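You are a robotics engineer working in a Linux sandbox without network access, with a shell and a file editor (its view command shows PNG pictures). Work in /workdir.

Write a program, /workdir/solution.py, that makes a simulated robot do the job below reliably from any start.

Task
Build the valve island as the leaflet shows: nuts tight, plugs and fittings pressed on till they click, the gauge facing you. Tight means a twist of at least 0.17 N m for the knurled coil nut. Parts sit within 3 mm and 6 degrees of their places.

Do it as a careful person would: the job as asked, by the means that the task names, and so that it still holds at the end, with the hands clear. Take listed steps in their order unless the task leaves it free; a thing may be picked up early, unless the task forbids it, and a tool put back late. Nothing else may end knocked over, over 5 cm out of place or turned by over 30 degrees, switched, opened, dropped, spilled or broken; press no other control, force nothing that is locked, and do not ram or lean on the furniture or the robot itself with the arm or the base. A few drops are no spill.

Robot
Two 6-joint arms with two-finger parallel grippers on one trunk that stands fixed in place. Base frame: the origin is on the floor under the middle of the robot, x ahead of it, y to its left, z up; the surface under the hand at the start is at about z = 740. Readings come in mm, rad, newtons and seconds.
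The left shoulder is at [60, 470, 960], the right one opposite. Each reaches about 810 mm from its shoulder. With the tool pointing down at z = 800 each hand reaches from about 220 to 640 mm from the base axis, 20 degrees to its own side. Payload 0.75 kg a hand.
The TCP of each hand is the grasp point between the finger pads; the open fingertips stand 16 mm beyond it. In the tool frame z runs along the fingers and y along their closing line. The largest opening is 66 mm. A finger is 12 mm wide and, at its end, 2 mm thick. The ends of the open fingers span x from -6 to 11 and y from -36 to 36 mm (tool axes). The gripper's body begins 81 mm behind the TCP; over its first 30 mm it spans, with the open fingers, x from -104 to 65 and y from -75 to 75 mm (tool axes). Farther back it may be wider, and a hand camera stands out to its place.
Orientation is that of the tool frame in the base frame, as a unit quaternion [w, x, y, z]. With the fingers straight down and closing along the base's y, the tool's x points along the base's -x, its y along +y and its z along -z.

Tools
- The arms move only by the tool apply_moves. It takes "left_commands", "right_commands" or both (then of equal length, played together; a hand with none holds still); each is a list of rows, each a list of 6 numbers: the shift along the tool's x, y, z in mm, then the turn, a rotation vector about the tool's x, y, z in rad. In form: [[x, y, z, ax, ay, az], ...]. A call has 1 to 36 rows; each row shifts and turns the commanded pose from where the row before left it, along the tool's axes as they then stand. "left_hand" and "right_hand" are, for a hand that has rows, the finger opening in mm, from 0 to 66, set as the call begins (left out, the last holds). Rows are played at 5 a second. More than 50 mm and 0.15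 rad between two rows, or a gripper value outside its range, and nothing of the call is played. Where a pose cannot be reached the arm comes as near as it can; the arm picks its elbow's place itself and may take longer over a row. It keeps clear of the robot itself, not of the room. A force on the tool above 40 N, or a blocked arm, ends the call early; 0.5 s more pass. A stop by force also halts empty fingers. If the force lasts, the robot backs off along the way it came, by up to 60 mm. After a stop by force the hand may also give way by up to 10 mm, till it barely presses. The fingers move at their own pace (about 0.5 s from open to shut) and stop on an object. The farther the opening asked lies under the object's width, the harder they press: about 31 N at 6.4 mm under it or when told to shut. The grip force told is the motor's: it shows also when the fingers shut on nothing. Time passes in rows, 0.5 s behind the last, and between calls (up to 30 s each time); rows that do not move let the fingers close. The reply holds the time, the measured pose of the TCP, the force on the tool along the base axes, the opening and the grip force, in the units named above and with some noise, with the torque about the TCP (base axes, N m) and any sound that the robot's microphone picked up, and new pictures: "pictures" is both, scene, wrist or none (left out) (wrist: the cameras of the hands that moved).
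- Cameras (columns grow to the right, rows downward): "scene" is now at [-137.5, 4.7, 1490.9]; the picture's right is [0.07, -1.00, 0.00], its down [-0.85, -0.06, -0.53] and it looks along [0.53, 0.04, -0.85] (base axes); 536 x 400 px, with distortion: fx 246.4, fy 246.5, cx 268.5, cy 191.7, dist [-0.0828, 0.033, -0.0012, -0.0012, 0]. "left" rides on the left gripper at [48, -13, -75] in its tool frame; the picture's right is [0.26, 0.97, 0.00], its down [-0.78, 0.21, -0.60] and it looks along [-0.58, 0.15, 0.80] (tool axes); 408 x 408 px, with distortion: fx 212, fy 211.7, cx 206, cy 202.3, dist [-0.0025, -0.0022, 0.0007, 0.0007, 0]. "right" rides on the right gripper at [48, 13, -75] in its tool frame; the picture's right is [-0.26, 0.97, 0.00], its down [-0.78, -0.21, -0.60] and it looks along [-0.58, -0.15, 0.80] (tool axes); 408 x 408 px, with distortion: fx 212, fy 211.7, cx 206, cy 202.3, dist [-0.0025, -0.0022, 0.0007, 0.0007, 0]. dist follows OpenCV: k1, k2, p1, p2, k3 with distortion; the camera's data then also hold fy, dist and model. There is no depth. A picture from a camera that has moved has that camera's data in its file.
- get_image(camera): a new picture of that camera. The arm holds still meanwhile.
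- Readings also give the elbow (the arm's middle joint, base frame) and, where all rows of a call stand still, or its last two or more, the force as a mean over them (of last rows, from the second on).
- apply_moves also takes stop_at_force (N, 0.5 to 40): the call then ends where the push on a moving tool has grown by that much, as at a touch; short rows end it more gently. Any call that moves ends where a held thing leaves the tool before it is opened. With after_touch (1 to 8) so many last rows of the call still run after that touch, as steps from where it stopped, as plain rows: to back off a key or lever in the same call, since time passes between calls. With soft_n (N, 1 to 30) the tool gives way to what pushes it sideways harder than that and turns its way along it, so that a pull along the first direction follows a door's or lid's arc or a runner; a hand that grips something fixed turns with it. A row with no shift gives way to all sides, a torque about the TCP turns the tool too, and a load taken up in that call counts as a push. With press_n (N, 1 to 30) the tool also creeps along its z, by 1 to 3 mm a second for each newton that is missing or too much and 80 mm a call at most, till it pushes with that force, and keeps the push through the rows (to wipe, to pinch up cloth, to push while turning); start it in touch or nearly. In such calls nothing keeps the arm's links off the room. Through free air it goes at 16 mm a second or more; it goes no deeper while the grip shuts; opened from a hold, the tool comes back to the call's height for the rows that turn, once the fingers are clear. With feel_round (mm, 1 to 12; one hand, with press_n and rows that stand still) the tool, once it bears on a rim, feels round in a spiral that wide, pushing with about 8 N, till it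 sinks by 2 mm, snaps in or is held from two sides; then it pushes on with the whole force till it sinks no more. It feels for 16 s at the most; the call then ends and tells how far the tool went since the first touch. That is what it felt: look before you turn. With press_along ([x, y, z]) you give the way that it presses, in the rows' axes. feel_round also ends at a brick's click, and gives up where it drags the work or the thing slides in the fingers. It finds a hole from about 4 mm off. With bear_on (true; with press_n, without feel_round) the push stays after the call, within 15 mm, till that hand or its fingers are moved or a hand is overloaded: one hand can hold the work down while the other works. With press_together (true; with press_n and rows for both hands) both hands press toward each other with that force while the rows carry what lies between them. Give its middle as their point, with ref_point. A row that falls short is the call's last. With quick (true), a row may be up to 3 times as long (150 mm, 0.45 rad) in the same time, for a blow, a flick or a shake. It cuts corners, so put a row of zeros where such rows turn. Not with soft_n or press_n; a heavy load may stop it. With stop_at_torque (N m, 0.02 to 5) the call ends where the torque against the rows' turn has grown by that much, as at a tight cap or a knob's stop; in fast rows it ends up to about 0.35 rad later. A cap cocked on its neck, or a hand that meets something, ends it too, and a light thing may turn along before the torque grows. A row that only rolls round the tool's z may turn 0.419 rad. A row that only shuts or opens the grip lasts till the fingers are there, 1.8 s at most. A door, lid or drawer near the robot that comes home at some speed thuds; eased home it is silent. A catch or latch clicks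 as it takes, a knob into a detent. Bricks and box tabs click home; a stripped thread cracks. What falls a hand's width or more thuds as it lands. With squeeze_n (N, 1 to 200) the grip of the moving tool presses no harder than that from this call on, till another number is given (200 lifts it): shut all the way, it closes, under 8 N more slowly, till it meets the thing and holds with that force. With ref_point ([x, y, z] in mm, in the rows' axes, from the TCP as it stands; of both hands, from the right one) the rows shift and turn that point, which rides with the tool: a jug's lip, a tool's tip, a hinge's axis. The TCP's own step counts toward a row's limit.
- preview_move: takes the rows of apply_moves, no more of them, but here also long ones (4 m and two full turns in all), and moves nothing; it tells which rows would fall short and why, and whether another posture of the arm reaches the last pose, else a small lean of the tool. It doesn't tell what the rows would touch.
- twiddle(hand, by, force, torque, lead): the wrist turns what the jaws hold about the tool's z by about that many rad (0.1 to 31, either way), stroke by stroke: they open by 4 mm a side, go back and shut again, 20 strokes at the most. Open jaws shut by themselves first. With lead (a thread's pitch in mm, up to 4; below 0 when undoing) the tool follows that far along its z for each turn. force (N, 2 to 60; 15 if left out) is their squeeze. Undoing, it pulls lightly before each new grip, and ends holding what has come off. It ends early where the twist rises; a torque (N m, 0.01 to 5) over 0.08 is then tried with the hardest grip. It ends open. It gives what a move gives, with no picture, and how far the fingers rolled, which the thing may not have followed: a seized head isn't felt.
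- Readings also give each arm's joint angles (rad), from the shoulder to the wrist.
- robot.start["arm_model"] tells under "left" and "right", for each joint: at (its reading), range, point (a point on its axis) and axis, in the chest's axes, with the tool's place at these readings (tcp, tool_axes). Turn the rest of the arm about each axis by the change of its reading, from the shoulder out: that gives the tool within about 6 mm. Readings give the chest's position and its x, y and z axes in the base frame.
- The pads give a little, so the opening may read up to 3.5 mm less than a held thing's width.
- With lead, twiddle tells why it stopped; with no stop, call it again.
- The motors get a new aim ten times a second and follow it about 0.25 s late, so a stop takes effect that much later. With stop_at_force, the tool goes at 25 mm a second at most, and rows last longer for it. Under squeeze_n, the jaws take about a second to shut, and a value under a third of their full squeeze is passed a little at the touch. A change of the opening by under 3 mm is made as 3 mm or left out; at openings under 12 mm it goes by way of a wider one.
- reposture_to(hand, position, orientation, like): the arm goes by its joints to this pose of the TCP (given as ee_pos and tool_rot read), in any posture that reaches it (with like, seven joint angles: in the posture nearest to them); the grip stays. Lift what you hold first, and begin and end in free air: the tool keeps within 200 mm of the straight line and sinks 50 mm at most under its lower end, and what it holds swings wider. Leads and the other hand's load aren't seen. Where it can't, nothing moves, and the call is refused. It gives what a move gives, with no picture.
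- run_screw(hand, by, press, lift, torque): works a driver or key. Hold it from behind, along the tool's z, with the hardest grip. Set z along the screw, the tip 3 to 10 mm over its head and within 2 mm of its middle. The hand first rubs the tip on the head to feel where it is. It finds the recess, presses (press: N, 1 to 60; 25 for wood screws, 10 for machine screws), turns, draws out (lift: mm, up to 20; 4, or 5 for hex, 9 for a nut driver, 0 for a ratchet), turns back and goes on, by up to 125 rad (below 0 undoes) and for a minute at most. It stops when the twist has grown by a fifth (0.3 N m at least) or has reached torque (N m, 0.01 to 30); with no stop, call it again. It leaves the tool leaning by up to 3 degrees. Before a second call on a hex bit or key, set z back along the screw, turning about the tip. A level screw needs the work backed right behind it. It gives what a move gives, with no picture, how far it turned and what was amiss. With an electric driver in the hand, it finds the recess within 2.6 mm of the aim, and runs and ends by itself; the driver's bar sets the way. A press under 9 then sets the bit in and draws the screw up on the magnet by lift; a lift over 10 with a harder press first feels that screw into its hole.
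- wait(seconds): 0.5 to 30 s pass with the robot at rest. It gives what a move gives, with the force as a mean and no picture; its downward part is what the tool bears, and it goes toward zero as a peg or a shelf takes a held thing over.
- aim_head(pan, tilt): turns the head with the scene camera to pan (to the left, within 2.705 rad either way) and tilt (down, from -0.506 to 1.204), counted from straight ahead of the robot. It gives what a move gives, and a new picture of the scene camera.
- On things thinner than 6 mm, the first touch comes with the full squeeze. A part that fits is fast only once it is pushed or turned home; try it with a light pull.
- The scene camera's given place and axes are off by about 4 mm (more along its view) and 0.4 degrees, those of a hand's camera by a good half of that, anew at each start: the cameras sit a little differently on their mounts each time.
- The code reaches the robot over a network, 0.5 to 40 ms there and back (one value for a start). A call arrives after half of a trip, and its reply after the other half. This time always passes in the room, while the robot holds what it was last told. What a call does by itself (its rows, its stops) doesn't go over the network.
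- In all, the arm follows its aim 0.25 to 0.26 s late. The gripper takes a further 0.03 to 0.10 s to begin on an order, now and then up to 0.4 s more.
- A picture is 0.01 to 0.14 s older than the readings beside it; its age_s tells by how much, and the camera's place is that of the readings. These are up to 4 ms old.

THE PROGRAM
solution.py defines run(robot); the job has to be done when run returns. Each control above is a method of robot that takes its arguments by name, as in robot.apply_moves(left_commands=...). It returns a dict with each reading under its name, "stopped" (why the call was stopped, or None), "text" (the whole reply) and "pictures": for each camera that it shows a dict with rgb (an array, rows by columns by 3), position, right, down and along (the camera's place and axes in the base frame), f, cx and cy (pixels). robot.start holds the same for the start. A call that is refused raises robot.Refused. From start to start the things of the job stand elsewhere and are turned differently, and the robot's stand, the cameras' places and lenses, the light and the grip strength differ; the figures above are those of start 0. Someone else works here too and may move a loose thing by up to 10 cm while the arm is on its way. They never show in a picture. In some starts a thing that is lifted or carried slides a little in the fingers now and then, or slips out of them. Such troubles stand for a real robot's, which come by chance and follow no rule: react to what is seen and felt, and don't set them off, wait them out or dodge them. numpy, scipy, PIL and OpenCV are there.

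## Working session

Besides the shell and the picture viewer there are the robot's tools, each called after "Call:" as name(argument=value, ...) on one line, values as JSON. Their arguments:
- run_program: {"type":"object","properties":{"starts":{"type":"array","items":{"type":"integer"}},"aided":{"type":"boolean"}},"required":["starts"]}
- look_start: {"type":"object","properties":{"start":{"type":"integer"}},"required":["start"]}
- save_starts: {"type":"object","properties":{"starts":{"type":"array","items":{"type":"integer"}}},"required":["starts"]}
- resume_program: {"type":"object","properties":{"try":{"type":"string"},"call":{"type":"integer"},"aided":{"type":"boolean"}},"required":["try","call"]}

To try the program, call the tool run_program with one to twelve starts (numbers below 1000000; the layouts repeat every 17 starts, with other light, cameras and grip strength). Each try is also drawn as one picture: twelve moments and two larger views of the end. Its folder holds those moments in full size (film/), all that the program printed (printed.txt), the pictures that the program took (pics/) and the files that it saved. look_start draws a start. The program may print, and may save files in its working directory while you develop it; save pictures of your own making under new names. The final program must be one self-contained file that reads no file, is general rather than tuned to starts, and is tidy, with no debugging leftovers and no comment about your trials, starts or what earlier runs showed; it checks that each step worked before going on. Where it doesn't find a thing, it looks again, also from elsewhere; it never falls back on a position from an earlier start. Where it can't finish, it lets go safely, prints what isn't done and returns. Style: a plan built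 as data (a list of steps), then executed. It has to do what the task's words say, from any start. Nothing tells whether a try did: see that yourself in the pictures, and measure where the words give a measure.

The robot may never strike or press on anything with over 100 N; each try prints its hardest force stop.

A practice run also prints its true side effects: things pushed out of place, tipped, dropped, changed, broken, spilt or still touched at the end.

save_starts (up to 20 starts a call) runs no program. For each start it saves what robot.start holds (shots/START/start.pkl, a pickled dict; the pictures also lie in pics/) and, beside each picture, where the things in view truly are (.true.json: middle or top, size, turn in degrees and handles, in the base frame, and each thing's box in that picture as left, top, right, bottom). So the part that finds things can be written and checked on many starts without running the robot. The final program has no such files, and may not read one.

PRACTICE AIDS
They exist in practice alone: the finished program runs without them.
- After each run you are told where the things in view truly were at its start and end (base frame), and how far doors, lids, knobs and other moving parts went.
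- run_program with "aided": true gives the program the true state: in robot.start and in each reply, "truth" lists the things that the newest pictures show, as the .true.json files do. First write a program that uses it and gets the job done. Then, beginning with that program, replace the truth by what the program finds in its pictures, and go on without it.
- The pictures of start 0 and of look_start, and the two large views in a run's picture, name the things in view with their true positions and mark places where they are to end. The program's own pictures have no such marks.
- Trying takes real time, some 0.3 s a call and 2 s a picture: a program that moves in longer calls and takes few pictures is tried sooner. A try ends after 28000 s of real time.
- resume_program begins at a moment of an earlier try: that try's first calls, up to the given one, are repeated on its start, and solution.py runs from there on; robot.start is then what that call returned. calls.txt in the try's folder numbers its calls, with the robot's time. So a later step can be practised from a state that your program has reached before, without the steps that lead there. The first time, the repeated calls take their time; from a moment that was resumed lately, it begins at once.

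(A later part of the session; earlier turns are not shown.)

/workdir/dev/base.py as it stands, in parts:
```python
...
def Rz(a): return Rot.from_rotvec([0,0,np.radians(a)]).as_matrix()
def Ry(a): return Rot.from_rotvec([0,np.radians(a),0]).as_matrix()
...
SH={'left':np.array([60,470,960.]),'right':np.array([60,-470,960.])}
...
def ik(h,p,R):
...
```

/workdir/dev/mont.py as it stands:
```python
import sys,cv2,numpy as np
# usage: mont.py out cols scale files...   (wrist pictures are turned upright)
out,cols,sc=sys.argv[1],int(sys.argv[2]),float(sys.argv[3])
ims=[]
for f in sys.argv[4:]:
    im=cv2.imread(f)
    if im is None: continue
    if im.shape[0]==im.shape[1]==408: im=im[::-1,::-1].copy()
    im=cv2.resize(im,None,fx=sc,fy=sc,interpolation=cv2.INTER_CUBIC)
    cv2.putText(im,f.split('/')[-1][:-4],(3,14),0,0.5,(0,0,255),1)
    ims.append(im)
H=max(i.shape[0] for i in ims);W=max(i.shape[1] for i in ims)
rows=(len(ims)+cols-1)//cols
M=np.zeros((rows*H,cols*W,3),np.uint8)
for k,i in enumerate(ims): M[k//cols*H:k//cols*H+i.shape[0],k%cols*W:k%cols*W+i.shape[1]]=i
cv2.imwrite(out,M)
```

Call:
run_program(starts=[0])

```text
start 0: the program ran to its end; ended at 107 s after 124 calls; force stops 0; side effects: none; picture: runs/005_start0/film.png
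truly, at the start (base frame, mm): blue valve middle [379.0, 102.0, 753.0], turned -88.0 degrees; solenoid coil middle [624.0, 258.0, 755.0], turned -58.0 degrees; green valve middle [394.0, 237.0, 753.0], turned -106.0 degrees; solenoid coil middle [471.0, 71.0, 755.0], turned -78.0 degrees; red valve middle [377.0, 147.0, 753.0], turned -90.0 degrees; solenoid coil middle [585.0, 139.0, 755.0], turned -113.0 degrees; knurled coil nut middle [397.0, -220.0, 748.0], turned 121.0 degrees; coil plug middle [464.0, -199.0, 754.0], turned -125.0 degrees; knurled coil nut middle [477.0, -314.0, 748.0], turned 72.0 degrees; coil plug middle [527.0, -311.0, 754.0], turned -113.0 degrees; knurled coil nut middle [445.0, -249.0, 748.0], turned 88.0 degrees; coil plug middle [499.0, -247.0, 754.0], turned -75.0 degrees; bronze silencer middle [605.0, -250.0, 770.0], turned -68.0 degrees; bronze silencer middle [631.0, -315.0, 770.0], turned -68.0 degrees; stem elbow middle [660.0, -235.0, 765.0], turned -68.0 degrees; pressure gauge middle [683.0, -294.0, 778.0], turned -68.0 degrees
truly, at the end (base frame, mm): blue valve middle [379.0, 102.0, 753.0], turned -88.0 degrees; green valve middle [394.0, 237.0, 753.0], turned -106.0 degrees; solenoid coil middle [471.0, 71.0, 755.0], turned -78.0 degrees; red valve middle [377.0, 147.0, 753.0], turned -90.0 degrees; solenoid coil middle [585.0, 139.0, 755.0], turned -113.0 degrees; knurled coil nut middle [397.0, -220.0, 748.0], turned 121.0 degrees; coil plug middle [464.0, -199.0, 754.0], turned -125.0 degrees; knurled coil nut middle [477.0, -314.0, 748.0], turned 72.0 degrees; coil plug middle [527.0, -311.0, 754.0], turned -113.0 degrees; knurled coil nut middle [445.0, -249.0, 748.0], turned 88.0 degrees; coil plug middle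 [499.0, -247.0, 754.0], turned -75.0 degrees; bronze silencer middle [605.0, -250.0, 770.0], turned -68.0 degrees; bronze silencer middle [631.0, -315.0, 770.0], turned -68.0 degrees; stem elbow middle [660.0, -235.0, 765.0], turned -68.0 degrees; pressure gauge middle [683.0, -294.0, 778.0], turned -68.0 degrees; fittings block middle [644.0, -272.0, 749.0], turned -68.0 degrees
ght [560. -50. 900.] err [  1.5  -4.6 -15. ] dq [ -3.  28.  -5. -13.   9.   3.] F [-3.4, -2.7, -2.5] 82.9 None
rot1 right [560. -50. 900.] err [ -0.4  -1.9 -10.9] dq [ 1. 19. -1. -8.  5.  3.] F [-5.1, -5.5, -1.4] 83.6 None
rot1 right [560. -50. 900.] err [-0.6  0.7 -2.7] dq [  5.  10.  -9. -11.   8.   4.] F [-10.1, -9.9, -0.8] 84.3 None
rot2 right [560. -50. 900.] err [-1.   2.2 -6.2] dq [  6.  22. -21.  -8.  12.  -5.] F [3.6, 3.2, 0.6] 85.1 None
rot2 right [560. -50. 900.] err [ -0.4   2.  -10.5] dq [  8.  33. -29. -14.  19.  -6.] F [7.4, 8.8, -1.6] 85.8 None
rot2 right [560. -50. 900.] err [ -0.3   0.  -16.2] dq [  4.  37. -23.  -8.  14.  -9.] F [12.2, 12.3, -1.4] 86.6 None
rot2 right [560. -50. 900.] err [ -1.   -1.9 -16.1] dq [ 1. 26. -3. -3.  4. -1.] F [-1.9, -1.8, -3.0] 87.3 None
rot2 right [560. -50. 900.] err [ 1.4 -3.1 -6.3] dq [ -3.  15. -11.  -3.  12.  -0.] F [-7.5, -6.8, -1.4] 88.0 None
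rot2 right [560. -50. 900.] err [ 2.7 -4.4 -2.3] dq [ -6.   8. -11.  -0.  13.  -2.] F [-10.0, -11.9, 0.1] 88.7 None
rot2 right [560. -50. 900.] err [ 3.  -4.8 -2.8] dq [-8.  4. -1. -2.  4.  6.] F [-8.8, -10.5, -0.9] 89.4 None
rot2 right [560. -50. 900.] err [ 3.1 -3.7 -2. ] dq [ -4.  10. -15.  -7.  12.   2.] F [-8.9, -9.9, 0.2] 90.1 None
rot2 right [560. -50. 900.] err [ 2.6 -3.6 -2.1] dq [ -5.   8. -13.  -2.  12.   2.] F [-9.6, -10.9, -0.3] 90.8 None
rot2 right [560. -50. 900.] err [ 3.1 -1.6 -3.7] dq [ -2.  22. -32.  -9.  20.  -7.] F [4.6, 5.0, 1.8] 91.5 None
rot2 right [560. -50. 900.] err [  0.4  -0.7 -16.1] dq [  1.  35. -18.  -9.  10.  -7.] F [8.0, 9.2, -1.0] 92.3 None
rot2 right [560. -50. 900.] err [ -0.9   0.8 -15.8] dq [  5.  40. -26.  -7.  15. -15.] F [10.9, 12.7, -2.3] 93.0 None
 right [540. -60. 920.] err [  1.6  -1.1 -15.1] dq [ -2.  31. -12.  -2.   4.  -4.] F [8.6, 10.0, -1.7] 94.0 None
 right [540.   0. 890.] err [ 0.4 -3.1 -3.5] dq [ -0.  -1.  18. -14.  -3.   6.] F [-8.4, -10.8, -0.1] 94.9 None
 right [ 540. -100.  890.] err [  2.7  -1.4 -12.1] dq [  0.  31. -15. -18.   4.   6.] F [10.2, 8.1, -1.8] 96.0 None
 right [ 430. -120.  900.] err [ 3.9 -3.3 -7.9] dq [ -6.  18.  -4. -13.  -1.  -6.] F [6.3, 5.5, -1.8] 97.1 None
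 left [400. 100. 920.] err [0.9 4.4 1.8] dq [ -6. -11.   5. -20.   0.  22.] F [-3.9, 3.1, 2.3] 100.2 None
 right [ 430. -120.  900.] err [-0.7 -0.3 -0.1] dq [  6.   4.  -5. -17.  11.  -6.] F [-7.1, -7.1, -0.6] 103.6 None
 right [ 430. -120.  900.] err [ 0.7  0.5 -0.5] dq [  3.   6.  -7. -10.   4.  -6.] F [0.7, 1.7, 1.2] 106.9 None
```

```bash
cd /workdir; cat runs/005*/printed.txt; ls runs/005*/pics
```

```text
 left [ 400.  300. 1000.] err [ 1.8 -1.9 -4. ] dq [-1. 15. -6.  7. -1.  0.] F [7.1, -3.8, 0.3] 1.8 None
 right [ 450. -250.  950.] err [ 3.2 -1.9  5.7] dq [ -4.  -6.  -9. -10.   7.  11.] F [1.2, 0.7, 2.3] 5.3 None
 right [560. -50. 900.] err [ 1.8 -3.5 -2.8] dq [-2. 10. -9. -6. 13.  3.] F [-9.7, -9.9, -0.2] 8.2 None
wait right [560. -50. 900.] err [ 2.2 -3.  -2.4] dq [ -2.  14. -16.  -6.  15.  -1.] F [-9.5, -9.4, -0.5] 9.7 None
wait right [560. -50. 900.] err [ 2.2 -2.8 -2.4] dq [ -2.  14. -18.  -6.  15.  -1.] F [-8.7, -10.3, 0.6] 11.2 None
wait right [560. -50. 900.] err [ 2.3 -2.6 -2.3] dq [ -2.  14. -18.  -6.  15.  -1.] F [-8.4, -8.1, -0.9] 12.7 None
wait right [560. -50. 900.] err [ 2.3 -2.5 -2.3] dq [ -2.  14. -18.  -6.  15.  -1.] F [-7.1, -8.3, -0.3] 14.2 None
ax2 right [560. -50. 903.] err [ 2.1 -3.  -4.7] dq [ -2.  16. -15.  -9.  15.   0.] F [-9.0, -9.8, -1.0] 14.9 None
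ax2 right [560. -50. 906.] err [ 2.5 -3.2 -5.1] dq [ -2.  19. -20. -11.  17.  -2.] F [-6.5, -7.9, -0.6] 15.7 None
ax2 right [560. -50. 909.] err [ 2.  -3.1 -6.9] dq [ -2.  20. -18.  -9.  14.  -2.] F [-1.8, -1.2, -0.3] 16.4 None
ax2 right [560. -50. 912.] err [  1.5  -3.  -10.1] dq [ -2.  22. -11.  -8.   9.  -0.] F [-4.7, -3.6, -2.1] 17.1 None
ax2 right [560. -50. 915.] err [  1.6  -3.  -11.6] dq [-2. 24. -9. -8.  8. -0.] F [-3.0, -4.4, -2.6] 17.8 None
ax2 right [560. -50. 918.] err [  1.2  -3.  -13. ] dq [-2. 25. -9. -8.  7.  0.] F [-4.3, -4.6, -2.7] 18.5 None
ax2 right [560. -50. 921.] err [  1.   -3.2 -14.4] dq [-2. 26. -6. -8.  7.  2.] F [-3.6, -2.7, -3.3] 19.2 None
ax2 right [560. -50. 918.] err [  1.2  -2.8 -11.1] dq [ -2.  25. -14.  -6.  12.  -3.] F [-0.3, -1.6, -1.6] 19.9 None
ax2 right [560. -50. 915.] err [ 2.  -1.4 -7.6] dq [ -2.  23. -21.  -4.  11.  -7.] F [4.2, 5.3, -0.6] 20.6 None
ax2 right [560. -50. 912.] err [ 2.2 -0.8 -5.4] dq [ -2.  21. -23.  -4.  12. -11.] F [4.9, 6.2, 1.1] 21.3 None
ax2 right [560. -50. 909.] err [ 2.4 -0.9 -4.2] dq [ -2.  19. -23.  -2.  12. -12.] F [5.0, 5.8, 0.7] 22.0 None
ax2 right [560. -50. 906.] err [ 2.3 -0.8 -3.4] dq [ -2.  18. -23.  -4.  13. -11.] F [4.3, 5.5, 2.2] 22.8 None
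ax2 right [560. -50. 903.] err [ 2.4 -0.7 -2.3] dq [ -2.  16. -22.  -3.  12. -12.] F [4.1, 4.4, 1.2] 23.5 None
ax2 right [560. -50. 900.] err [ 2.6 -0.5 -0.3] dq [ -2.  14. -25.  -2.  12. -13.] F [3.5, 3.8, 1.6] 24.2 None
ax2 right [560. -50. 897.] err [ 2.9 -0.1  2.1] dq [ -2.  12. -27.  -2.  13. -13.] F [2.0, 2.4, 3.2] 24.9 None
ax2 right [560. -50. 894.] err [ 2.2 -1.   0.2] dq [ -2.   9. -17.  -3.  10. -10.] F [1.9, 1.0, 2.1] 25.6 None
ax2 right [560. -50. 891.] err [ 2.6 -0.9  1.6] dq [ -2.   7. -17.  -3.  10. -10.] F [2.6, 0.9, 3.5] 26.3 None
ax2 right [560. -50. 888.] err [2.7 0.  2.7] dq [ -2.   7. -21.  -3.  10. -10.] F [0.4, -0.7, 3.2] 27.0 None
ax2 right [560. -50. 885.] err [ 2.5 -0.4  3.5] dq [ -2.   5. -19.  -2.  10. -11.] F [0.6, 1.0, 2.6] 27.7 None
ax2 right [560. -50. 888.] err [ 2.3 -0.8  0.1] dq [ -2.   7. -14.  -5.   5.  -7.] F [-0.6, -1.6, 1.6] 28.4 None
ax2 right [560. -50. 891.] err [ 1.7 -1.9 -3.4] dq [-2. 10. -8. -7.  6. -3.] F [-5.0, -6.8, -0.6] 29.1 None
ax2 right [560. -50. 894.] err [ 1.1 -2.6 -6.3] dq [-2. 14. -7. -7.  6.  1.] F [-7.6, -8.7, -1.6] 30.1 None
ax2 right [560. -50. 897.] err [ 0.9 -2.7 -7.8] dq [-2. 17. -6. -7.  8.  1.] F [-6.5, -9.1, -2.1] 30.8 None
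ax2 right [560. -50. 900.] err [ 1.6 -2.  -7.2] dq [ -1.  19. -12.  -6.   8.  -1.] F [-2.7, -2.1, -0.2] 31.7 None
ax0 right [553. -50. 900.] err [  3.4  -4.5 -17.5] dq [ -6.  36. -16.  -4.   8. -10.] F [11.6, 12.1, -0.8] 32.4 None
ax0 right [556. -50. 900.] err [  0.5  -3.9 -14.7] dq [-2. 23.  0. -8.  4. -0.] F [-4.0, -3.2, -2.4] 33.1 None
ax0 right [559. -50. 900.] err [-0.7 -1.5 -7.6] dq [ 1. 12.  1. -8.  6.  1.] F [-6.6, -7.0, -2.0] 33.8 None
ax0 right [562. -50. 900.] err [-1.4  1.1 -2.2] dq [ 5.  6. -3. -7.  5.  0.] F [-10.2, -11.2, -0.9] 34.5 None
ax0 right [565. -50. 900.] err [-1.3  0.7 -2. ] dq [ 4.  7. -5. -8.  6.  0.] F [-10.8, -10.5, -1.1] 35.4 None
ax0 right [568. -50. 900.] err [-1.  1. -2.] dq [  4.   9. -11.  -7.  11.  -0.] F [-10.5, -10.9, -0.7] 36.1 None
ax0 right [571. -50. 900.] err [-0.7  0.5 -2.5] dq [ 3.  8. -8. -6.  9. -2.] F [-11.6, -11.2, -1.2] 36.8 None
ax0 right [568. -50. 900.] err [ 2.   0.1 -4.6] dq [ -1.  21. -27.  -2.  12. -12.] F [5.0, 5.3, 1.2] 37.5 None
ax0 right [565. -50. 900.] err [  2.5  -3.4 -15.3] dq [ -5.  34. -20.  -3.  11. -11.] F [11.7, 11.8, -1.1] 38.2 None
ax0 right [562. -50. 900.] err [  4.1  -4.  -17. ] dq [ -7.  42. -29.  -2.  12. -14.] F [12.7, 12.0, -1.6] 39.0 None
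ax0 right [559. -50. 900.] err [  3.2  -3.3 -16.8] dq [ -6.  40. -24.  -3.  11. -11.] F [12.4, 13.1, -1.7] 39.7 None
ax0 right [556. -50. 900.] err [  3.1  -4.1 -16.6] dq [ -6.  37. -21.  -2.  11. -10.] F [11.4, 11.7, -1.3] 40.4 None
ax0 right [553. -50. 900.] err [  3.1  -3.5 -16.5] dq [ -4.  38. -23.  -4.  11. -10.] F [12.1, 12.1, -1.1] 41.1 None
ax0 right [550. -50. 900.] err [  3.   -3.4 -15.7] dq [ -5.  35. -19.  -2.   8. -10.] F [11.9, 11.6, -2.0] 41.8 None
ax0 right [547. -50. 900.] err [  3.1  -4.  -16.1] dq [ -5.  34. -17.  -3.   7.  -9.] F [11.7, 12.0, -0.3] 42.5 None
ax0 right [544. -50. 900.] err [  3.6  -4.1 -16.1] dq [ -6.  34. -15.  -5.   8. -10.] F [10.1, 11.1, -1.9] 43.2 None
ax0 right [541. -50. 900.] err [  3.7  -3.7 -15.8] dq [ -7.  37. -20.  -4.  11. -12.] F [10.9, 10.9, -2.0] 43.9 None
ax0 right [538. -50. 900.] err [  3.1  -4.2 -16.5] dq [ -5.  34. -13.  -4.   7.  -9.] F [8.3, 8.8, -1.7] 44.9 None
ax0 right [535. -50. 900.] err [  3.6  -3.4 -15.3] dq [ -7.  36. -20.  -4.  10. -11.] F [9.6, 11.1, -1.1] 45.6 None
ax0 right [538. -50. 900.] err [  0.6  -3.4 -15.2] dq [-2. 27. -3. -7.  5. -2.] F [0.2, 0.0, -2.5] 46.3 None
ax0 right [541. -50. 900.] err [-0.5 -1.5 -9.8] dq [ 2. 18. -2. -9.  7.  2.] F [-5.7, -5.3, -1.4] 47.0 None
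ax0 right [544. -50. 900.] err [-1.5  1.1 -2.9] dq [ 6.  8. -3. -8.  6.  2.] F [-9.0, -9.0, -0.9] 47.7 None
ax0 right [547. -50. 900.] err [-1.2  0.5 -1.6] dq [ 5.  5. -3. -9.  6. -0.] F [-8.0, -9.4, -0.8] 48.4 None
ax0 right [550. -50. 900.] err [-1.   0.7 -1.9] dq [ 5.  7. -5. -7.  7.  2.] F [-9.9, -10.2, -0.4] 49.1 None
ax1 right [560. -47. 900.] err [-1.4  0.4 -1.8] dq [ 4.  4. -1. -8.  7.  2.] F [-9.8, -11.0, -1.5] 49.9 None
ax1 right [560. -44. 900.] err [ 0.2 -1.2 -1.9] dq [ 1.  6. -3. -8.  6.  0.] F [-10.3, -10.7, 0.1] 50.6 None
ax1 right [560. -41. 900.] err [ 1.8 -2.9 -1.7] dq [-3.  5. -5. -8.  7.  1.] F [-11.0, -11.4, 0.0] 51.3 None
ax1 right [560. -38. 900.] err [ 3.7 -4.1 -1.8] dq [ -6.   9. -13.  -7.  10.  -2.] F [-10.9, -12.6, -1.0] 52.0 None
ax1 right [560. -35. 900.] err [ 3.5 -4.6 -1.9] dq [-6.  9. -8. -7.  9. -1.] F [-10.6, -12.0, 0.1] 52.8 None
ax1 right [560. -32. 900.] err [ 3.5 -4.6 -1.9] dq [-6.  9. -9. -8.  7. -1.] F [-11.0, -12.8, -0.9] 53.6 None
ax1 right [560. -29. 900.] err [ 4.1 -4.5 -1.8] dq [ -7.  13. -19.  -7.  12.  -4.] F [-10.3, -11.5, -0.7] 54.3 None
ax1 right [560. -32. 900.] err [ 2.6 -1.8 -9.2] dq [ -3.  34. -37.  -3.  18. -12.] F [8.3, 9.8, 0.2] 55.0 None
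ax1 right [560. -35. 900.] err [  0.8  -0.5 -17.2] dq [  0.  45. -35.  -2.  18. -13.] F [12.8, 13.6, -1.3] 55.7 None
ax1 right [560. -38. 900.] err [ -1.2   0.6 -16.7] dq [  4.  37. -23.  -3.  12. -11.] F [11.7, 14.0, -2.0] 56.4 None
ax1 right [560. -41. 900.] err [ -1.9   1.9 -17.1] dq [  6.  38. -24.  -3.  12. -10.] F [12.4, 14.4, -1.0] 57.1 None
ax1 right [560. -44. 900.] err [ -1.6   1.2 -16.3] dq [  5.  35. -19.  -3.   9. -10.] F [12.4, 14.4, -0.6] 57.8 None
ax1 right [560. -47. 900.] err [ -1.3   1.3 -16.8] dq [  4.  39. -22.  -2.  12. -12.] F [12.2, 14.6, -1.7] 58.5 None
ax1 right [560. -50. 900.] err [ -1.    1.9 -17. ] dq [  5.  41. -28.  -2.  12. -13.] F [11.7, 13.3, -1.8] 59.2 None
ax1 right [560. -53. 900.] err [ -1.7   1.8 -16.3] dq [  4.  38. -22.  -3.  11. -11.] F [11.1, 13.5, -1.3] 59.9 None
ax1 right [560. -56. 900.] err [ -0.9   2.  -16.5] dq [  5.  39. -26.  -3.  12. -12.] F [10.7, 12.5, -0.8] 60.6 None
ax1 right [560. -59. 900.] err [ -1.4   2.  -15.7] dq [  5.  36. -21.  -2.  11.  -9.] F [11.2, 10.8, -1.1] 61.4 None
ax1 right [560. -62. 900.] err [ -0.8   0.9 -16.2] dq [  3.  36. -20.  -2.  11. -11.] F [11.1, 12.1, -1.4] 62.1 None
ax1 right [560. -65. 900.] err [ -1.2   2.2 -15.3] dq [  5.  35. -21.  -3.  13.  -9.] F [11.2, 11.6, -1.2] 62.8 None
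ax1 right [560. -62. 900.] err [ -0.6  -1.9 -12.6] dq [-1. 22. -6. -4.  8. -7.] F [-3.7, -3.7, -3.1] 63.5 None
ax1 right [560. -59. 900.] err [ 1.9 -2.7 -3.7] dq [ -4.  11. -11.  -6.   9.  -5.] F [-7.7, -7.6, -0.6] 64.3 None
ax1 right [560. -56. 900.] err [ 3.6 -4.6 -1.6] dq [-6.  6. -5. -6.  7. -3.] F [-9.1, -10.1, -0.4] 65.0 None
ax1 right [560. -53. 900.] err [ 3.  -5.2 -1.7] dq [-6.  3. -0. -8.  4. -0.] F [-10.5, -10.4, 0.2] 65.7 None
ax1 right [560. -50. 900.] err [ 3.9 -5.  -1.3] dq [-8.  7. -7. -6.  8. -1.] F [-9.7, -11.6, -0.4] 66.4 None
rot0 right [560. -50. 900.] err [ 3.5 -2.4 -2. ] dq [ -4.  15. -21.  -3.  14.  -3.] F [3.9, 4.1, 1.7] 67.3 None
rot0 right [560. -50. 900.] err [ 2.9 -1.1 -4.2] dq [ -1.  23. -30.  -4.  17.  -6.] F [5.6, 5.6, 0.8] 68.0 None
rot0 right [560. -50. 900.] err [  1.4  -1.  -11.3] dq [  1.  31. -22.  -9.  14.   4.] F [8.9, 10.3, -0.3] 68.7 None
rot0 right [560. -50. 900.] err [  0.8  -2.5 -11.8] dq [ -1.  23.  -8.  -3.   7. -10.] F [0.6, 0.5, -0.9] 69.5 None
rot0 right [560. -50. 900.] err [ 2.  -4.3 -7.5] dq [-4. 15. -4. -8.  8. -7.] F [-5.6, -7.0, -0.7] 70.2 None
rot0 right [560. -50. 900.] err [ 2.9 -4.3 -2.5] dq [ -6.   7.  -5.  -2.   6. -16.] F [-8.9, -9.6, 0.1] 71.0 None
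rot0 right [560. -50. 900.] err [ 2.  -4.3 -1.9] dq [ -5.   3.   0.  -6.   6. -12.] F [-9.0, -10.3, 0.8] 71.7 None
rot0 right [560. -50. 900.] err [ 3.2 -3.2 -1.9] dq [ -4.  13. -18.  -7.  14. -15.] F [-9.5, -10.6, -0.3] 72.4 None
rot0 right [560. -50. 900.] err [ 2.9 -4.  -2. ] dq [-4.  6. -7. -9.  8. -5.] F [-9.0, -11.6, 0.2] 73.1 None
rot0 right [560. -50. 900.] err [ 3.1 -1.7 -2.3] dq [ -2.  22. -32.  -9.  21.  -3.] F [3.1, 3.9, 0.8] 73.8 None
rot0 right [560. -50. 900.] err [  1.3  -0.6 -10.6] dq [  0.  31. -26.  -4.  15.  -2.] F [7.5, 9.3, -0.5] 74.5 None
rot0 right [560. -50. 900.] err [ -0.3   0.3 -16.1] dq [  3.  38. -25.  -4.  15.  -2.] F [9.5, 11.9, -2.2] 75.6 None
rot1 right [560. -50. 900.] err [ -2.2   0.1 -15.2] dq [  6.  27.  -7. -12.   9.   2.] F [-1.3, -0.8, -2.7] 76.3 None
rot1 right [560. -50. 900.] err [-1.8  0.7 -8.4] dq [  6.  18.  -5. -14.   7.   0.] F [-6.1, -5.6, -2.9] 77.1 None
rot1 right [560. -50. 900.] err [-1.5  1.  -1.2] dq [  7.   6.  -8. -10.  11.   5.] F [-10.9, -10.5, -0.1] 77.8 None
rot1 right [560. -50. 900.] err [ 0.6  1.1 -3. ] dq [  1.  18. -26.  -2.  15. -11.] F [5.0, 4.9, 1.2] 78.5 None
rot1 right [560. -50. 900.] err [ 2.   0.  -6.4] dq [ -3.  29. -39.   4.  23. -24.] F [5.8, 6.6, -0.1] 79.3 None
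rot1 right [560. -50. 900.] err [  3.6  -3.7 -14. ] dq [ -6.  40. -32.  -4.  20.  -9.] F [11.5, 10.7, -0.9] 80.1 None
rot1 right [560. -50. 900.] err [  3.7  -4.5 -16.5] dq [ -6.  40. -27.  -5.  15. -15.] F [11.9, 12.7, -1.9] 80.8 None
rot1 right [560. -50. 900.] err [  3.5  -3.7 -16.8] dq [ -7.  42. -33.   1.  18. -13.] F [11.8, 11.9, -1.2] 81.5 None
rot1 right [560. -50. 900.] err [  2.8  -3.7 -16.7] dq [ -6.  36. -19.   1.   7. -16.] F [11.7, 12.0, -2.1] 82.2 None
rot1 right [560. -50. 900.] err [  1.5  -4.6 -15. ] dq [ -3.  28.  -5. -13.   9.   3.] F [-3.4, -2.7, -2.5] 82.9 None
rot1 right [560. -50. 900.] err [ -0.4  -1.9 -10.9] dq [ 1. 19. -1. -8.  5.  3.] F [-5.1, -5.5, -1.4] 83.6 None
rot1 right [560. -50. 900.] err [-0.6  0.7 -2.7] dq [  5.  10.  -9. -11.   8.   4.] F [-10.1, -9.9, -0.8] 84.3 None
rot2 right [560. -50. 900.] err [-1.   2.2 -6.2] dq [  6.  22. -21.  -8.  12.  -5.] F [3.6, 3.2, 0.6] 85.1 None
rot2 right [560. -50. 900.] err [ -0.4   2.  -10.5] dq [  8.  33. -29. -14.  19.  -6.] F [7.4, 8.8, -1.6] 85.8 None
rot2 right [560. -50. 900.] err [ -0.3   0.  -16.2] dq [  4.  37. -23.  -8.  14.  -9.] F [12.2, 12.3, -1.4] 86.6 None
rot2 right [560. -50. 900.] err [ -1.   -1.9 -16.1] dq [ 1. 26. -3. -3.  4. -1.] F [-1.9, -1.8, -3.0] 87.3 None
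rot2 right [560. -50. 900.] err [ 1.4 -3.1 -6.3] dq [ -3.  15. -11.  -3.  12.  -0.] F [-7.5, -6.8, -1.4] 88.0 None
rot2 right [560. -50. 900.] err [ 2.7 -4.4 -2.3] dq [ -6.   8. -11.  -0.  13.  -2.] F [-10.0, -11.9, 0.1] 88.7 None
rot2 right [560. -50. 900.] err [ 3.  -4.8 -2.8] dq [-8.  4. -1. -2.  4.  6.] F [-8.8, -10.5, -0.9] 89.4 None
rot2 right [560. -50. 900.] err [ 3.1 -3.7 -2. ] dq [ -4.  10. -15.  -7.  12.   2.] F [-8.9, -9.9, 0.2] 90.1 None
rot2 right [560. -50. 900.] err [ 2.6 -3.6 -2.1] dq [ -5.   8. -13.  -2.  12.   2.] F [-9.6, -10.9, -0.3] 90.8 None
rot2 right [560. -50. 900.] err [ 3.1 -1.6 -3.7] dq [ -2.  22. -32.  -9.  20.  -7.] F [4.6, 5.0, 1.8] 91.5 None
rot2 right [560. -50. 900.] err [  0.4  -0.7 -16.1] dq [  1.  35. -18.  -9.  10.  -7.] F [8.0, 9.2, -1.0] 92.3 None
rot2 right [560. -50. 900.] err [ -0.9   0.8 -15.8] dq [  5.  40. -26.  -7.  15. -15.] F [10.9, 12.7, -2.3] 93.0 None
 right [540. -60. 920.] err [  1.6  -1.1 -15.1] dq [ -2.  31. -12.  -2.   4.  -4.] F [8.6, 10.0, -1.7] 94.0 None
 right [540.   0. 890.] err [ 0.4 -3.1 -3.5] dq [ -0.  -1.  18. -14.  -3.   6.] F [-8.4, -10.8, -0.1] 94.9 None
 right [ 540. -100.  890.] err [  2.7  -1.4 -12.1] dq [  0.  31. -15. -18.   4.   6.] F [10.2, 8.1, -1.8] 96.0 None
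 right [ 430. -120.  900.] err [ 3.9 -3.3 -7.9] dq [ -6.  18.  -4. -13.  -1.  -6.] F [6.3, 5.5, -1.8] 97.1 None
 left [400. 100. 920.] err [0.9 4.4 1.8] dq [ -6. -11.   5. -20.   0.  22.] F [-3.9, 3.1, 2.3] 100.2 None
 right [ 430. -120.  900.] err [-0.7 -0.3 -0.1] dq [  6.   4.  -5. -17.  11.  -6.] F [-7.1, -7.1, -0.6] 103.6 None
 right [ 430. -120.  900.] err [ 0.7  0.5 -0.5] dq [  3.   6.  -7. -10.   4.  -6.] F [0.7, 1.7, 1.2] 106.9 None
000_left.json
000_left.png
000_right.json
000_right.png
000_scene.json
000_scene.png
004_right.json
004_right.png
004_scene.json
004_scene.png
132_right.json
132_right.png
134_right.json
134_right.png
135_right.json
135_right.png
136_right.json
136_right.png
137_left.json
137_left.png
140_left.json
140_left.png
143_left.json
143_left.png
```

```bash
cd /workdir; cat >> dev/base.py <<'EOF'
def fk(h,q,full=False):
    s=1 if h=='right' else -1
    q=np.degrees(q);o=SH[h]
    R1=Rz(s*q[0]);R2=R1@Ry(q[1]);e=o+R2@[59.55,0,300];R3=R2@Ry(q[2]);w=e+R3@[0,0,L2]
    R4=R3@Rz(s*q[3]);R5=R4@Ry(q[4]);R6=R5@Rz(s*q[5]);p=w+L3*R6[:,2]
    if not full: return p,R6
    ax=np.array([s*R1[:,2],R1[:,1],R2[:,1],s*R3[:,2],R4[:,1],s*R5[:,2]]);pt=np.array([o,o,e,w,w,w])
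    return p,R6,np.vstack([np.cross(ax,p-pt).T,ax.T])
EOF
cat > tmp/t.py <<'EOF'
exec(open('dev/base.py').read())
rec=pickle.load(open('runs/005_start0/rec.pkl','rb'));L=pickle.load(open('runs/005_start0/log.pkl','rb'))
mv=[r for n,k,r in L if n=='apply_moves']
D=[];T=[];Q=[];Q2=[]
for (tag,h,p,R,p1,R1,q,qc,F,t),r in zip(rec,mv):
    if h!='right' or not tag: continue
    qm=ik(h,p1,R1)[0]
    J=fk(h,qm,True)[2]
    tau=J[:3].T@np.array(F)/1000+J[3:].T@np.array(r['right_moment'])
    D.append(qm-qc);T.append(tau);Q.append(qc);Q2.append(q-qm)
D=np.array(D);T=np.array(T);Q=np.array(Q)
print(np.mean(Q2,0)*1000,np.std(Q2,0)*1000)
for j in range(6):
    a=np.polyfit(D[:,j],T[:,j],1);print(j,a,np.corrcoef(D[:,j],T[:,j])[0,1],np.percentile(T[:,j],[5,95]),np.percentile(D[:,j],[5,95])*1000, 'inv',1/np.polyfit(T[:,j],D[:,j],1)[0])
img=np.full((900,1500,3),255,np.uint8)
for j in range(6):
    for i in range(len(D)-1):
        f=lambda i,A,s:(int(i*13),int(75+j*150-(A[i,j]-A[:,j].mean())*s))
        cv2.line(img,f(i,D,3000),f(i+1,D,3000),(0,0,255))
        cv2.line(img,f(i,Q,600),f(i+1,Q,600),(255,0,0))
        cv2.line(img,f(i,T,25/T[:,j].std()),f(i+1,T,25/T[:,j].std()),(0,150,0))
cv2.imwrite('tmp/b.png',img)
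EOF
python3 tmp/t.py; P=runs/005_start0/pics; python3 dev/mont.py tmp/a.png 3 1.5 $P/{004,132,134,135,136}_right.png $P/{137,140,143}_left.png
```

```text
[ 0.25 -0.14  0.61 -1.11 -0.9   0.11] [0.55 1.14 2.15 1.2  1.69 1.38]
0 [56.73  0.12] 0.21138268481545558 [-1.69  1.83] [-7.18  5.39] inv 1269.637843825198
1 [-27.35   0.93] -0.30740137990342326 [-1.45  1.93] [ 5.08 40.29] inv -289.4563055180297
2 [192.41   3.25] 0.7836324739400862 [-3.09  3.12] [-34.2   -1.75] inv 313.323498902008
3 [-28.07  -0.07] -0.4865996573118409 [-0.26  0.39] [-10.32   0.18] inv -118.53801011791246
4 [-216.78    2.46] -0.44080680387293614 [-3.16  2.82] [ 5.19 20.38] inv -1115.6178865697998
5 [8.65 0.05] 0.7679226981844187 [-0.1   0.13] [-14.16   3.38] inv 14.672739727528263
```

View /workdir/tmp/a.png

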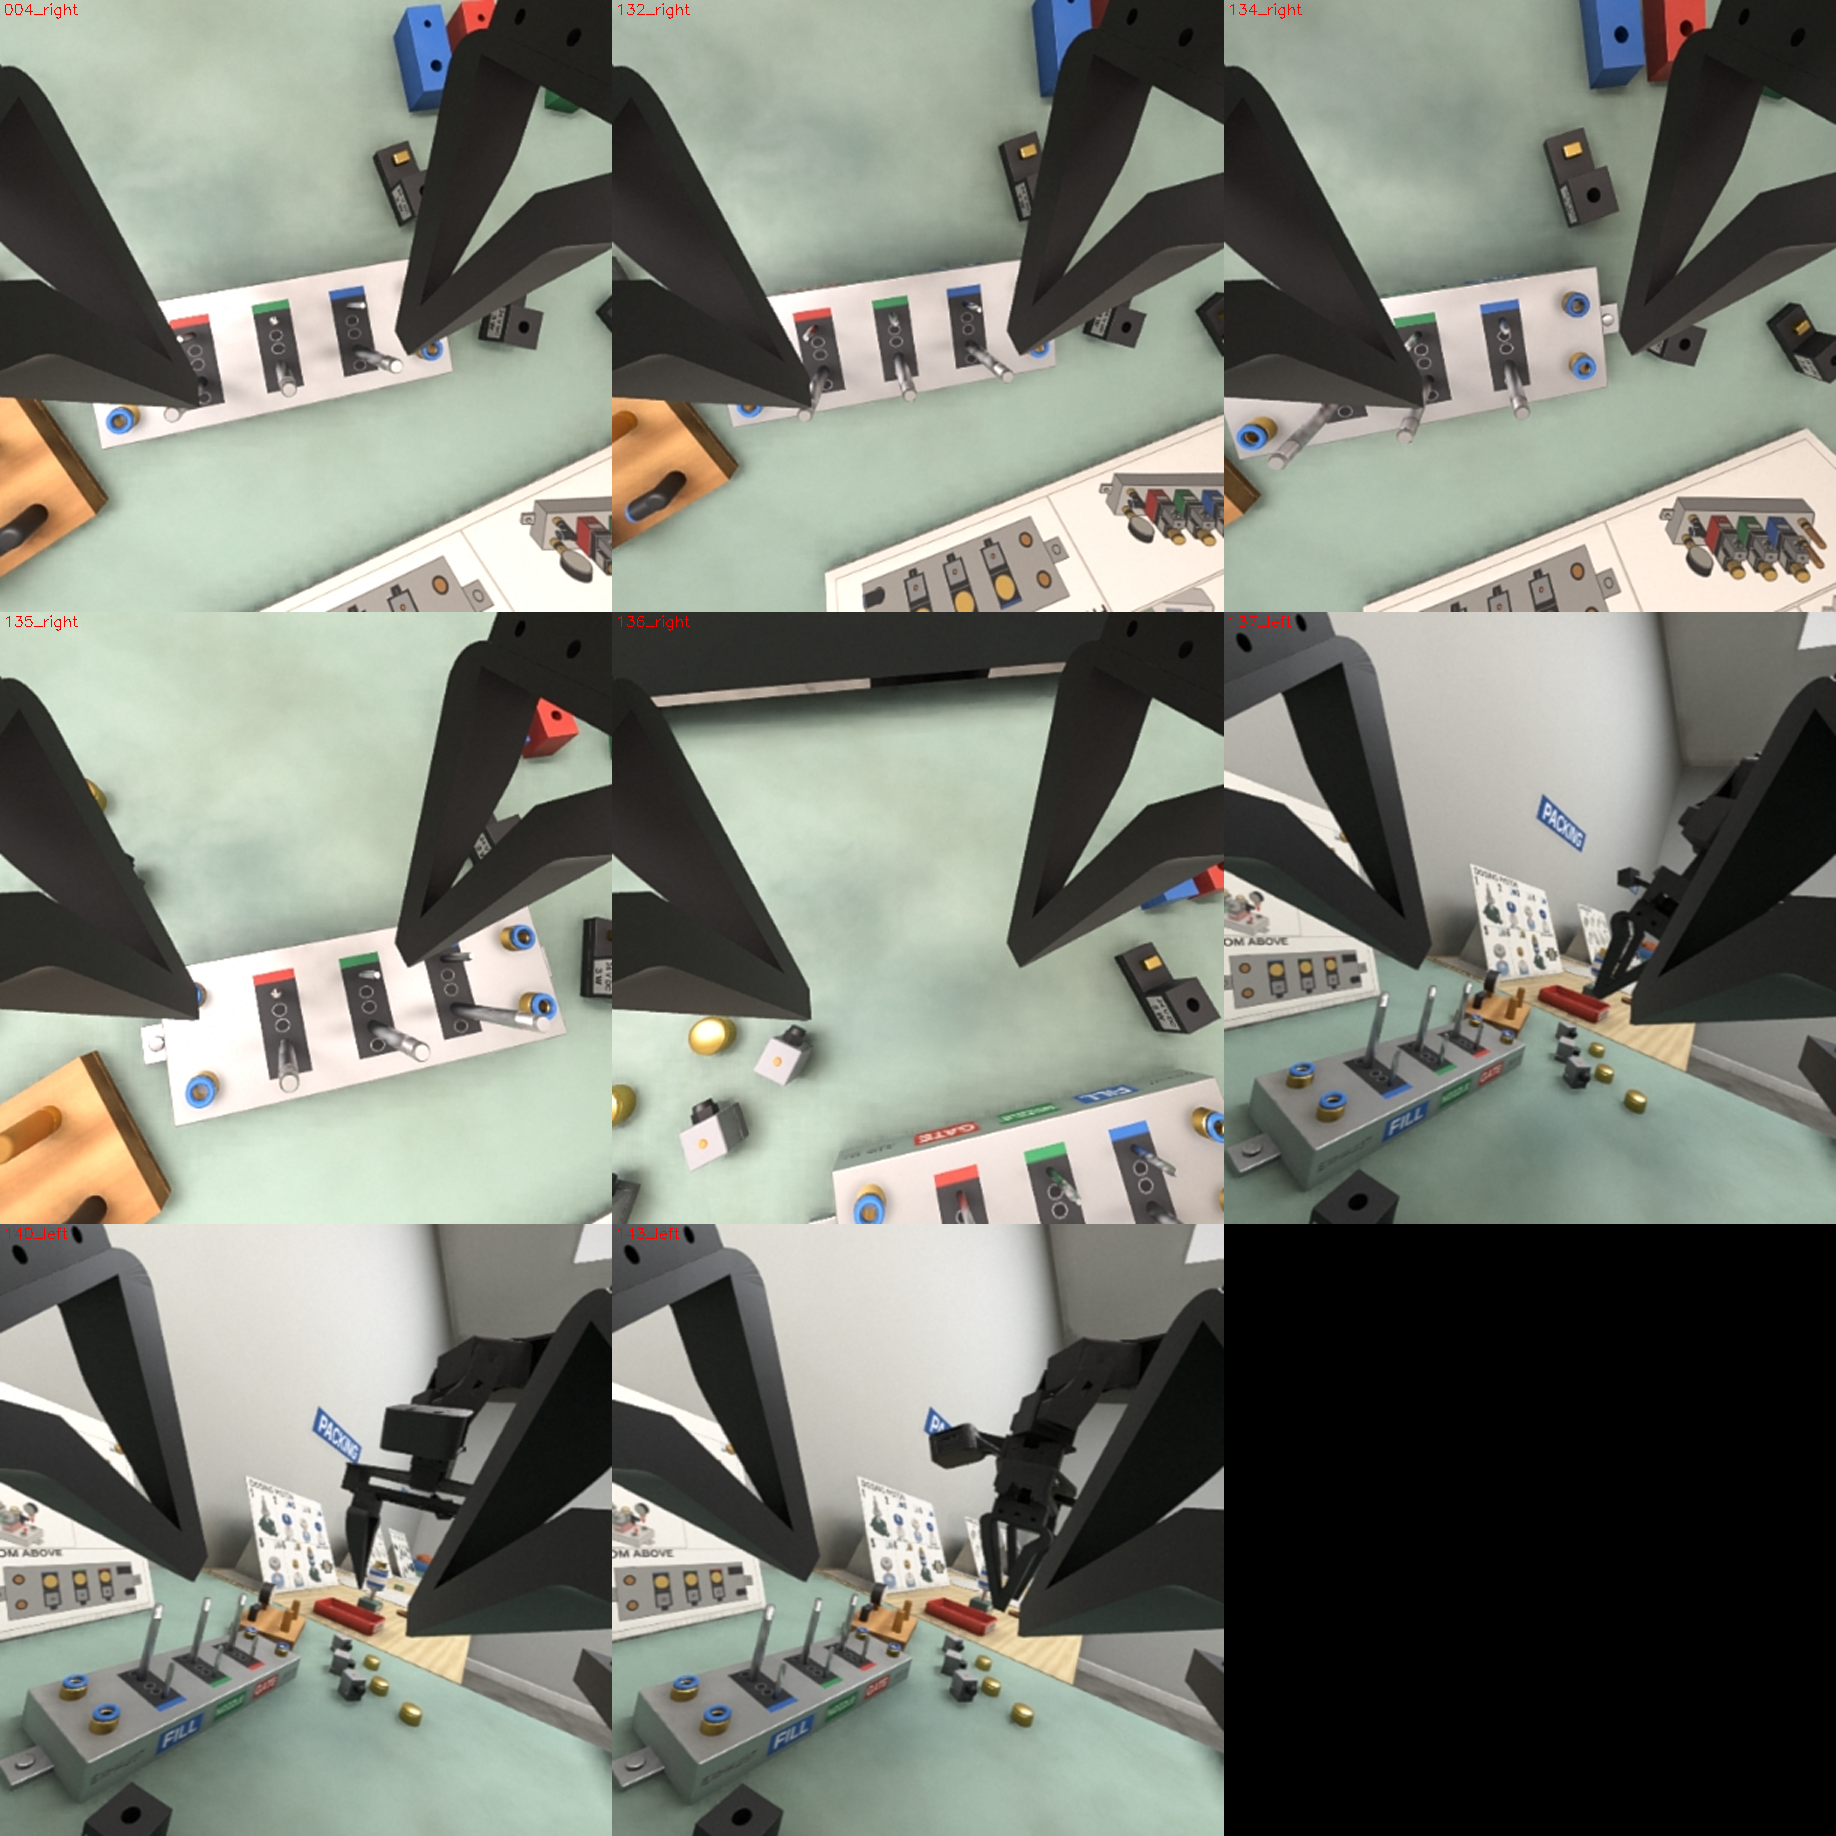

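View /workdir/tmp/b.png

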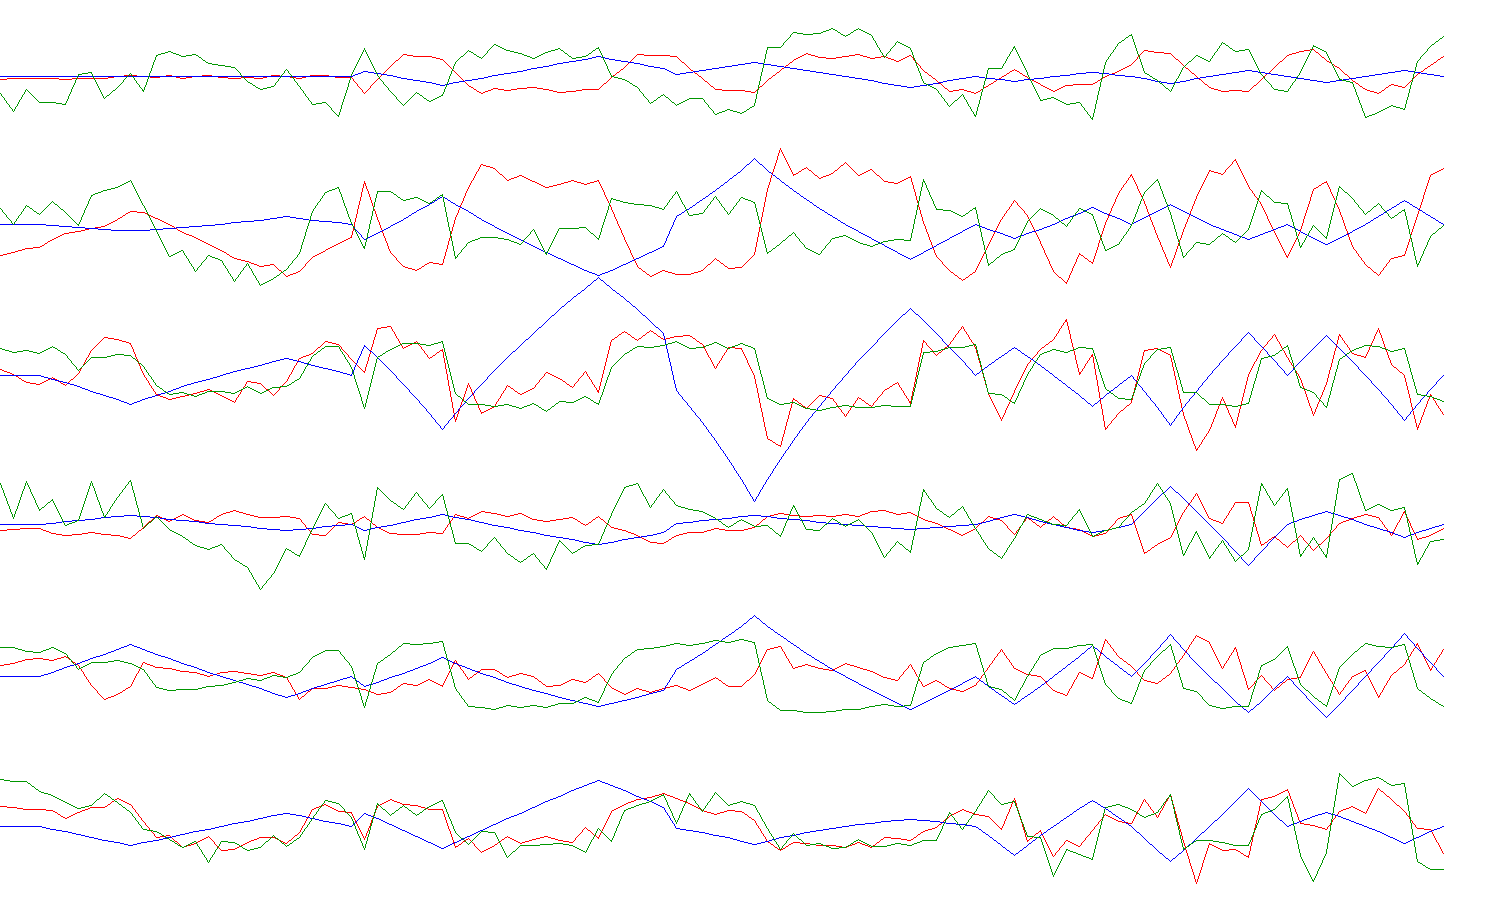

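```bash
cd /workdir; cat > dev/util.py <<'EOF'
import cv2,numpy as np,json,pickle
def loadpic(path):
    p=json.load(open(path+'.json'))
    for k in ('position','right','down','along','dist'): p[k]=np.array(p[k],float)
    p['rgb']=cv2.imread(path+'.png')[...,::-1].copy()
    return p
def proj(p,P):
    R=np.array([p['right'],p['down'],p['along']])
    return cv2.projectPoints((np.reshape(P,(-1,3))-p['position'])@R.T,np.zeros(3),np.zeros(3),np.array([[p['f'],0,p['cx']],[0,p['fy'],p['cy']],[0,0,1]]),p['dist'])[0].reshape(-1,2)
def rect(p,x0,x1,y0,y1,z,s):
    ys,xs=np.meshgrid(np.arange(y1,y0,-1/s),np.arange(x1,x0,-1/s))
    uv=proj(p,np.stack([xs,ys,0*xs+z],-1)).reshape(*xs.shape,2).astype('f4')
    im=cv2.remap(p['rgb'][...,::-1],uv[...,0],uv[...,1],cv2.INTER_CUBIC)
    for x in range(int(x0)//10*10,int(x1),10):
        v=int((x1-x)*s);cv2.line(im,(0,v),(6,v),(0,0,255))
        if x%20==0: cv2.putText(im,str(x),(8,v+4),0,0.35,(0,0,255))
    for y in range(int(y0)//10*10,int(y1),10):
        u=int((y1-y)*s);cv2.line(im,(u,0),(u,6),(0,0,255))
        if y%20==0: cv2.putText(im,str(y),(u-10,18),0,0.35,(0,0,255))
    return im
def zoom(p,u0,v0,u1,v1,s):
    im=cv2.resize(p['rgb'][v0:v1,u0:u1,::-1],None,fx=s,fy=s,interpolation=cv2.INTER_CUBIC)
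    for u in range(u0//10*10+10,u1,10):
        x=int((u-u0+.5)*s);cv2.line(im,(x,0),(x,6),(0,0,255))
        if u%20==0: cv2.putText(im,str(u),(x-10,18),0,0.35,(0,0,255))
    for v in range(v0//10*10+10,v1,10):
        y=int((v-v0+.5)*s);cv2.line(im,(0,y),(6,y),(0,0,255))
        if v%20==0: cv2.putText(im,str(v),(8,y+4),0,0.35,(0,0,255))
    return im
def sheet(ims,cols):
    H=max(i.shape[0] for i in ims);W=max(i.shape[1] for i in ims)
    M=np.zeros(((len(ims)+cols-1)//cols*H,cols*W,3),np.uint8)
    for k,i in enumerate(ims): M[k//cols*H:k//cols*H+i.shape[0],k%cols*W:k%cols*W+i.shape[1]]=i
    return M
EOF
cat > tmp/t.py <<'EOF'
exec(open('dev/util.py').read())
ims=[rect(loadpic(f),500,660,-220,120,770,4) for f in ['runs/005_start0/pics/135_right','runs/005_start0/pics/134_right','runs/003_start0/pics/003_scene']]
cv2.imwrite('tmp/a.png',sheet(ims,1))
EOF
python3 tmp/t.py
```

```text
(no output)
```

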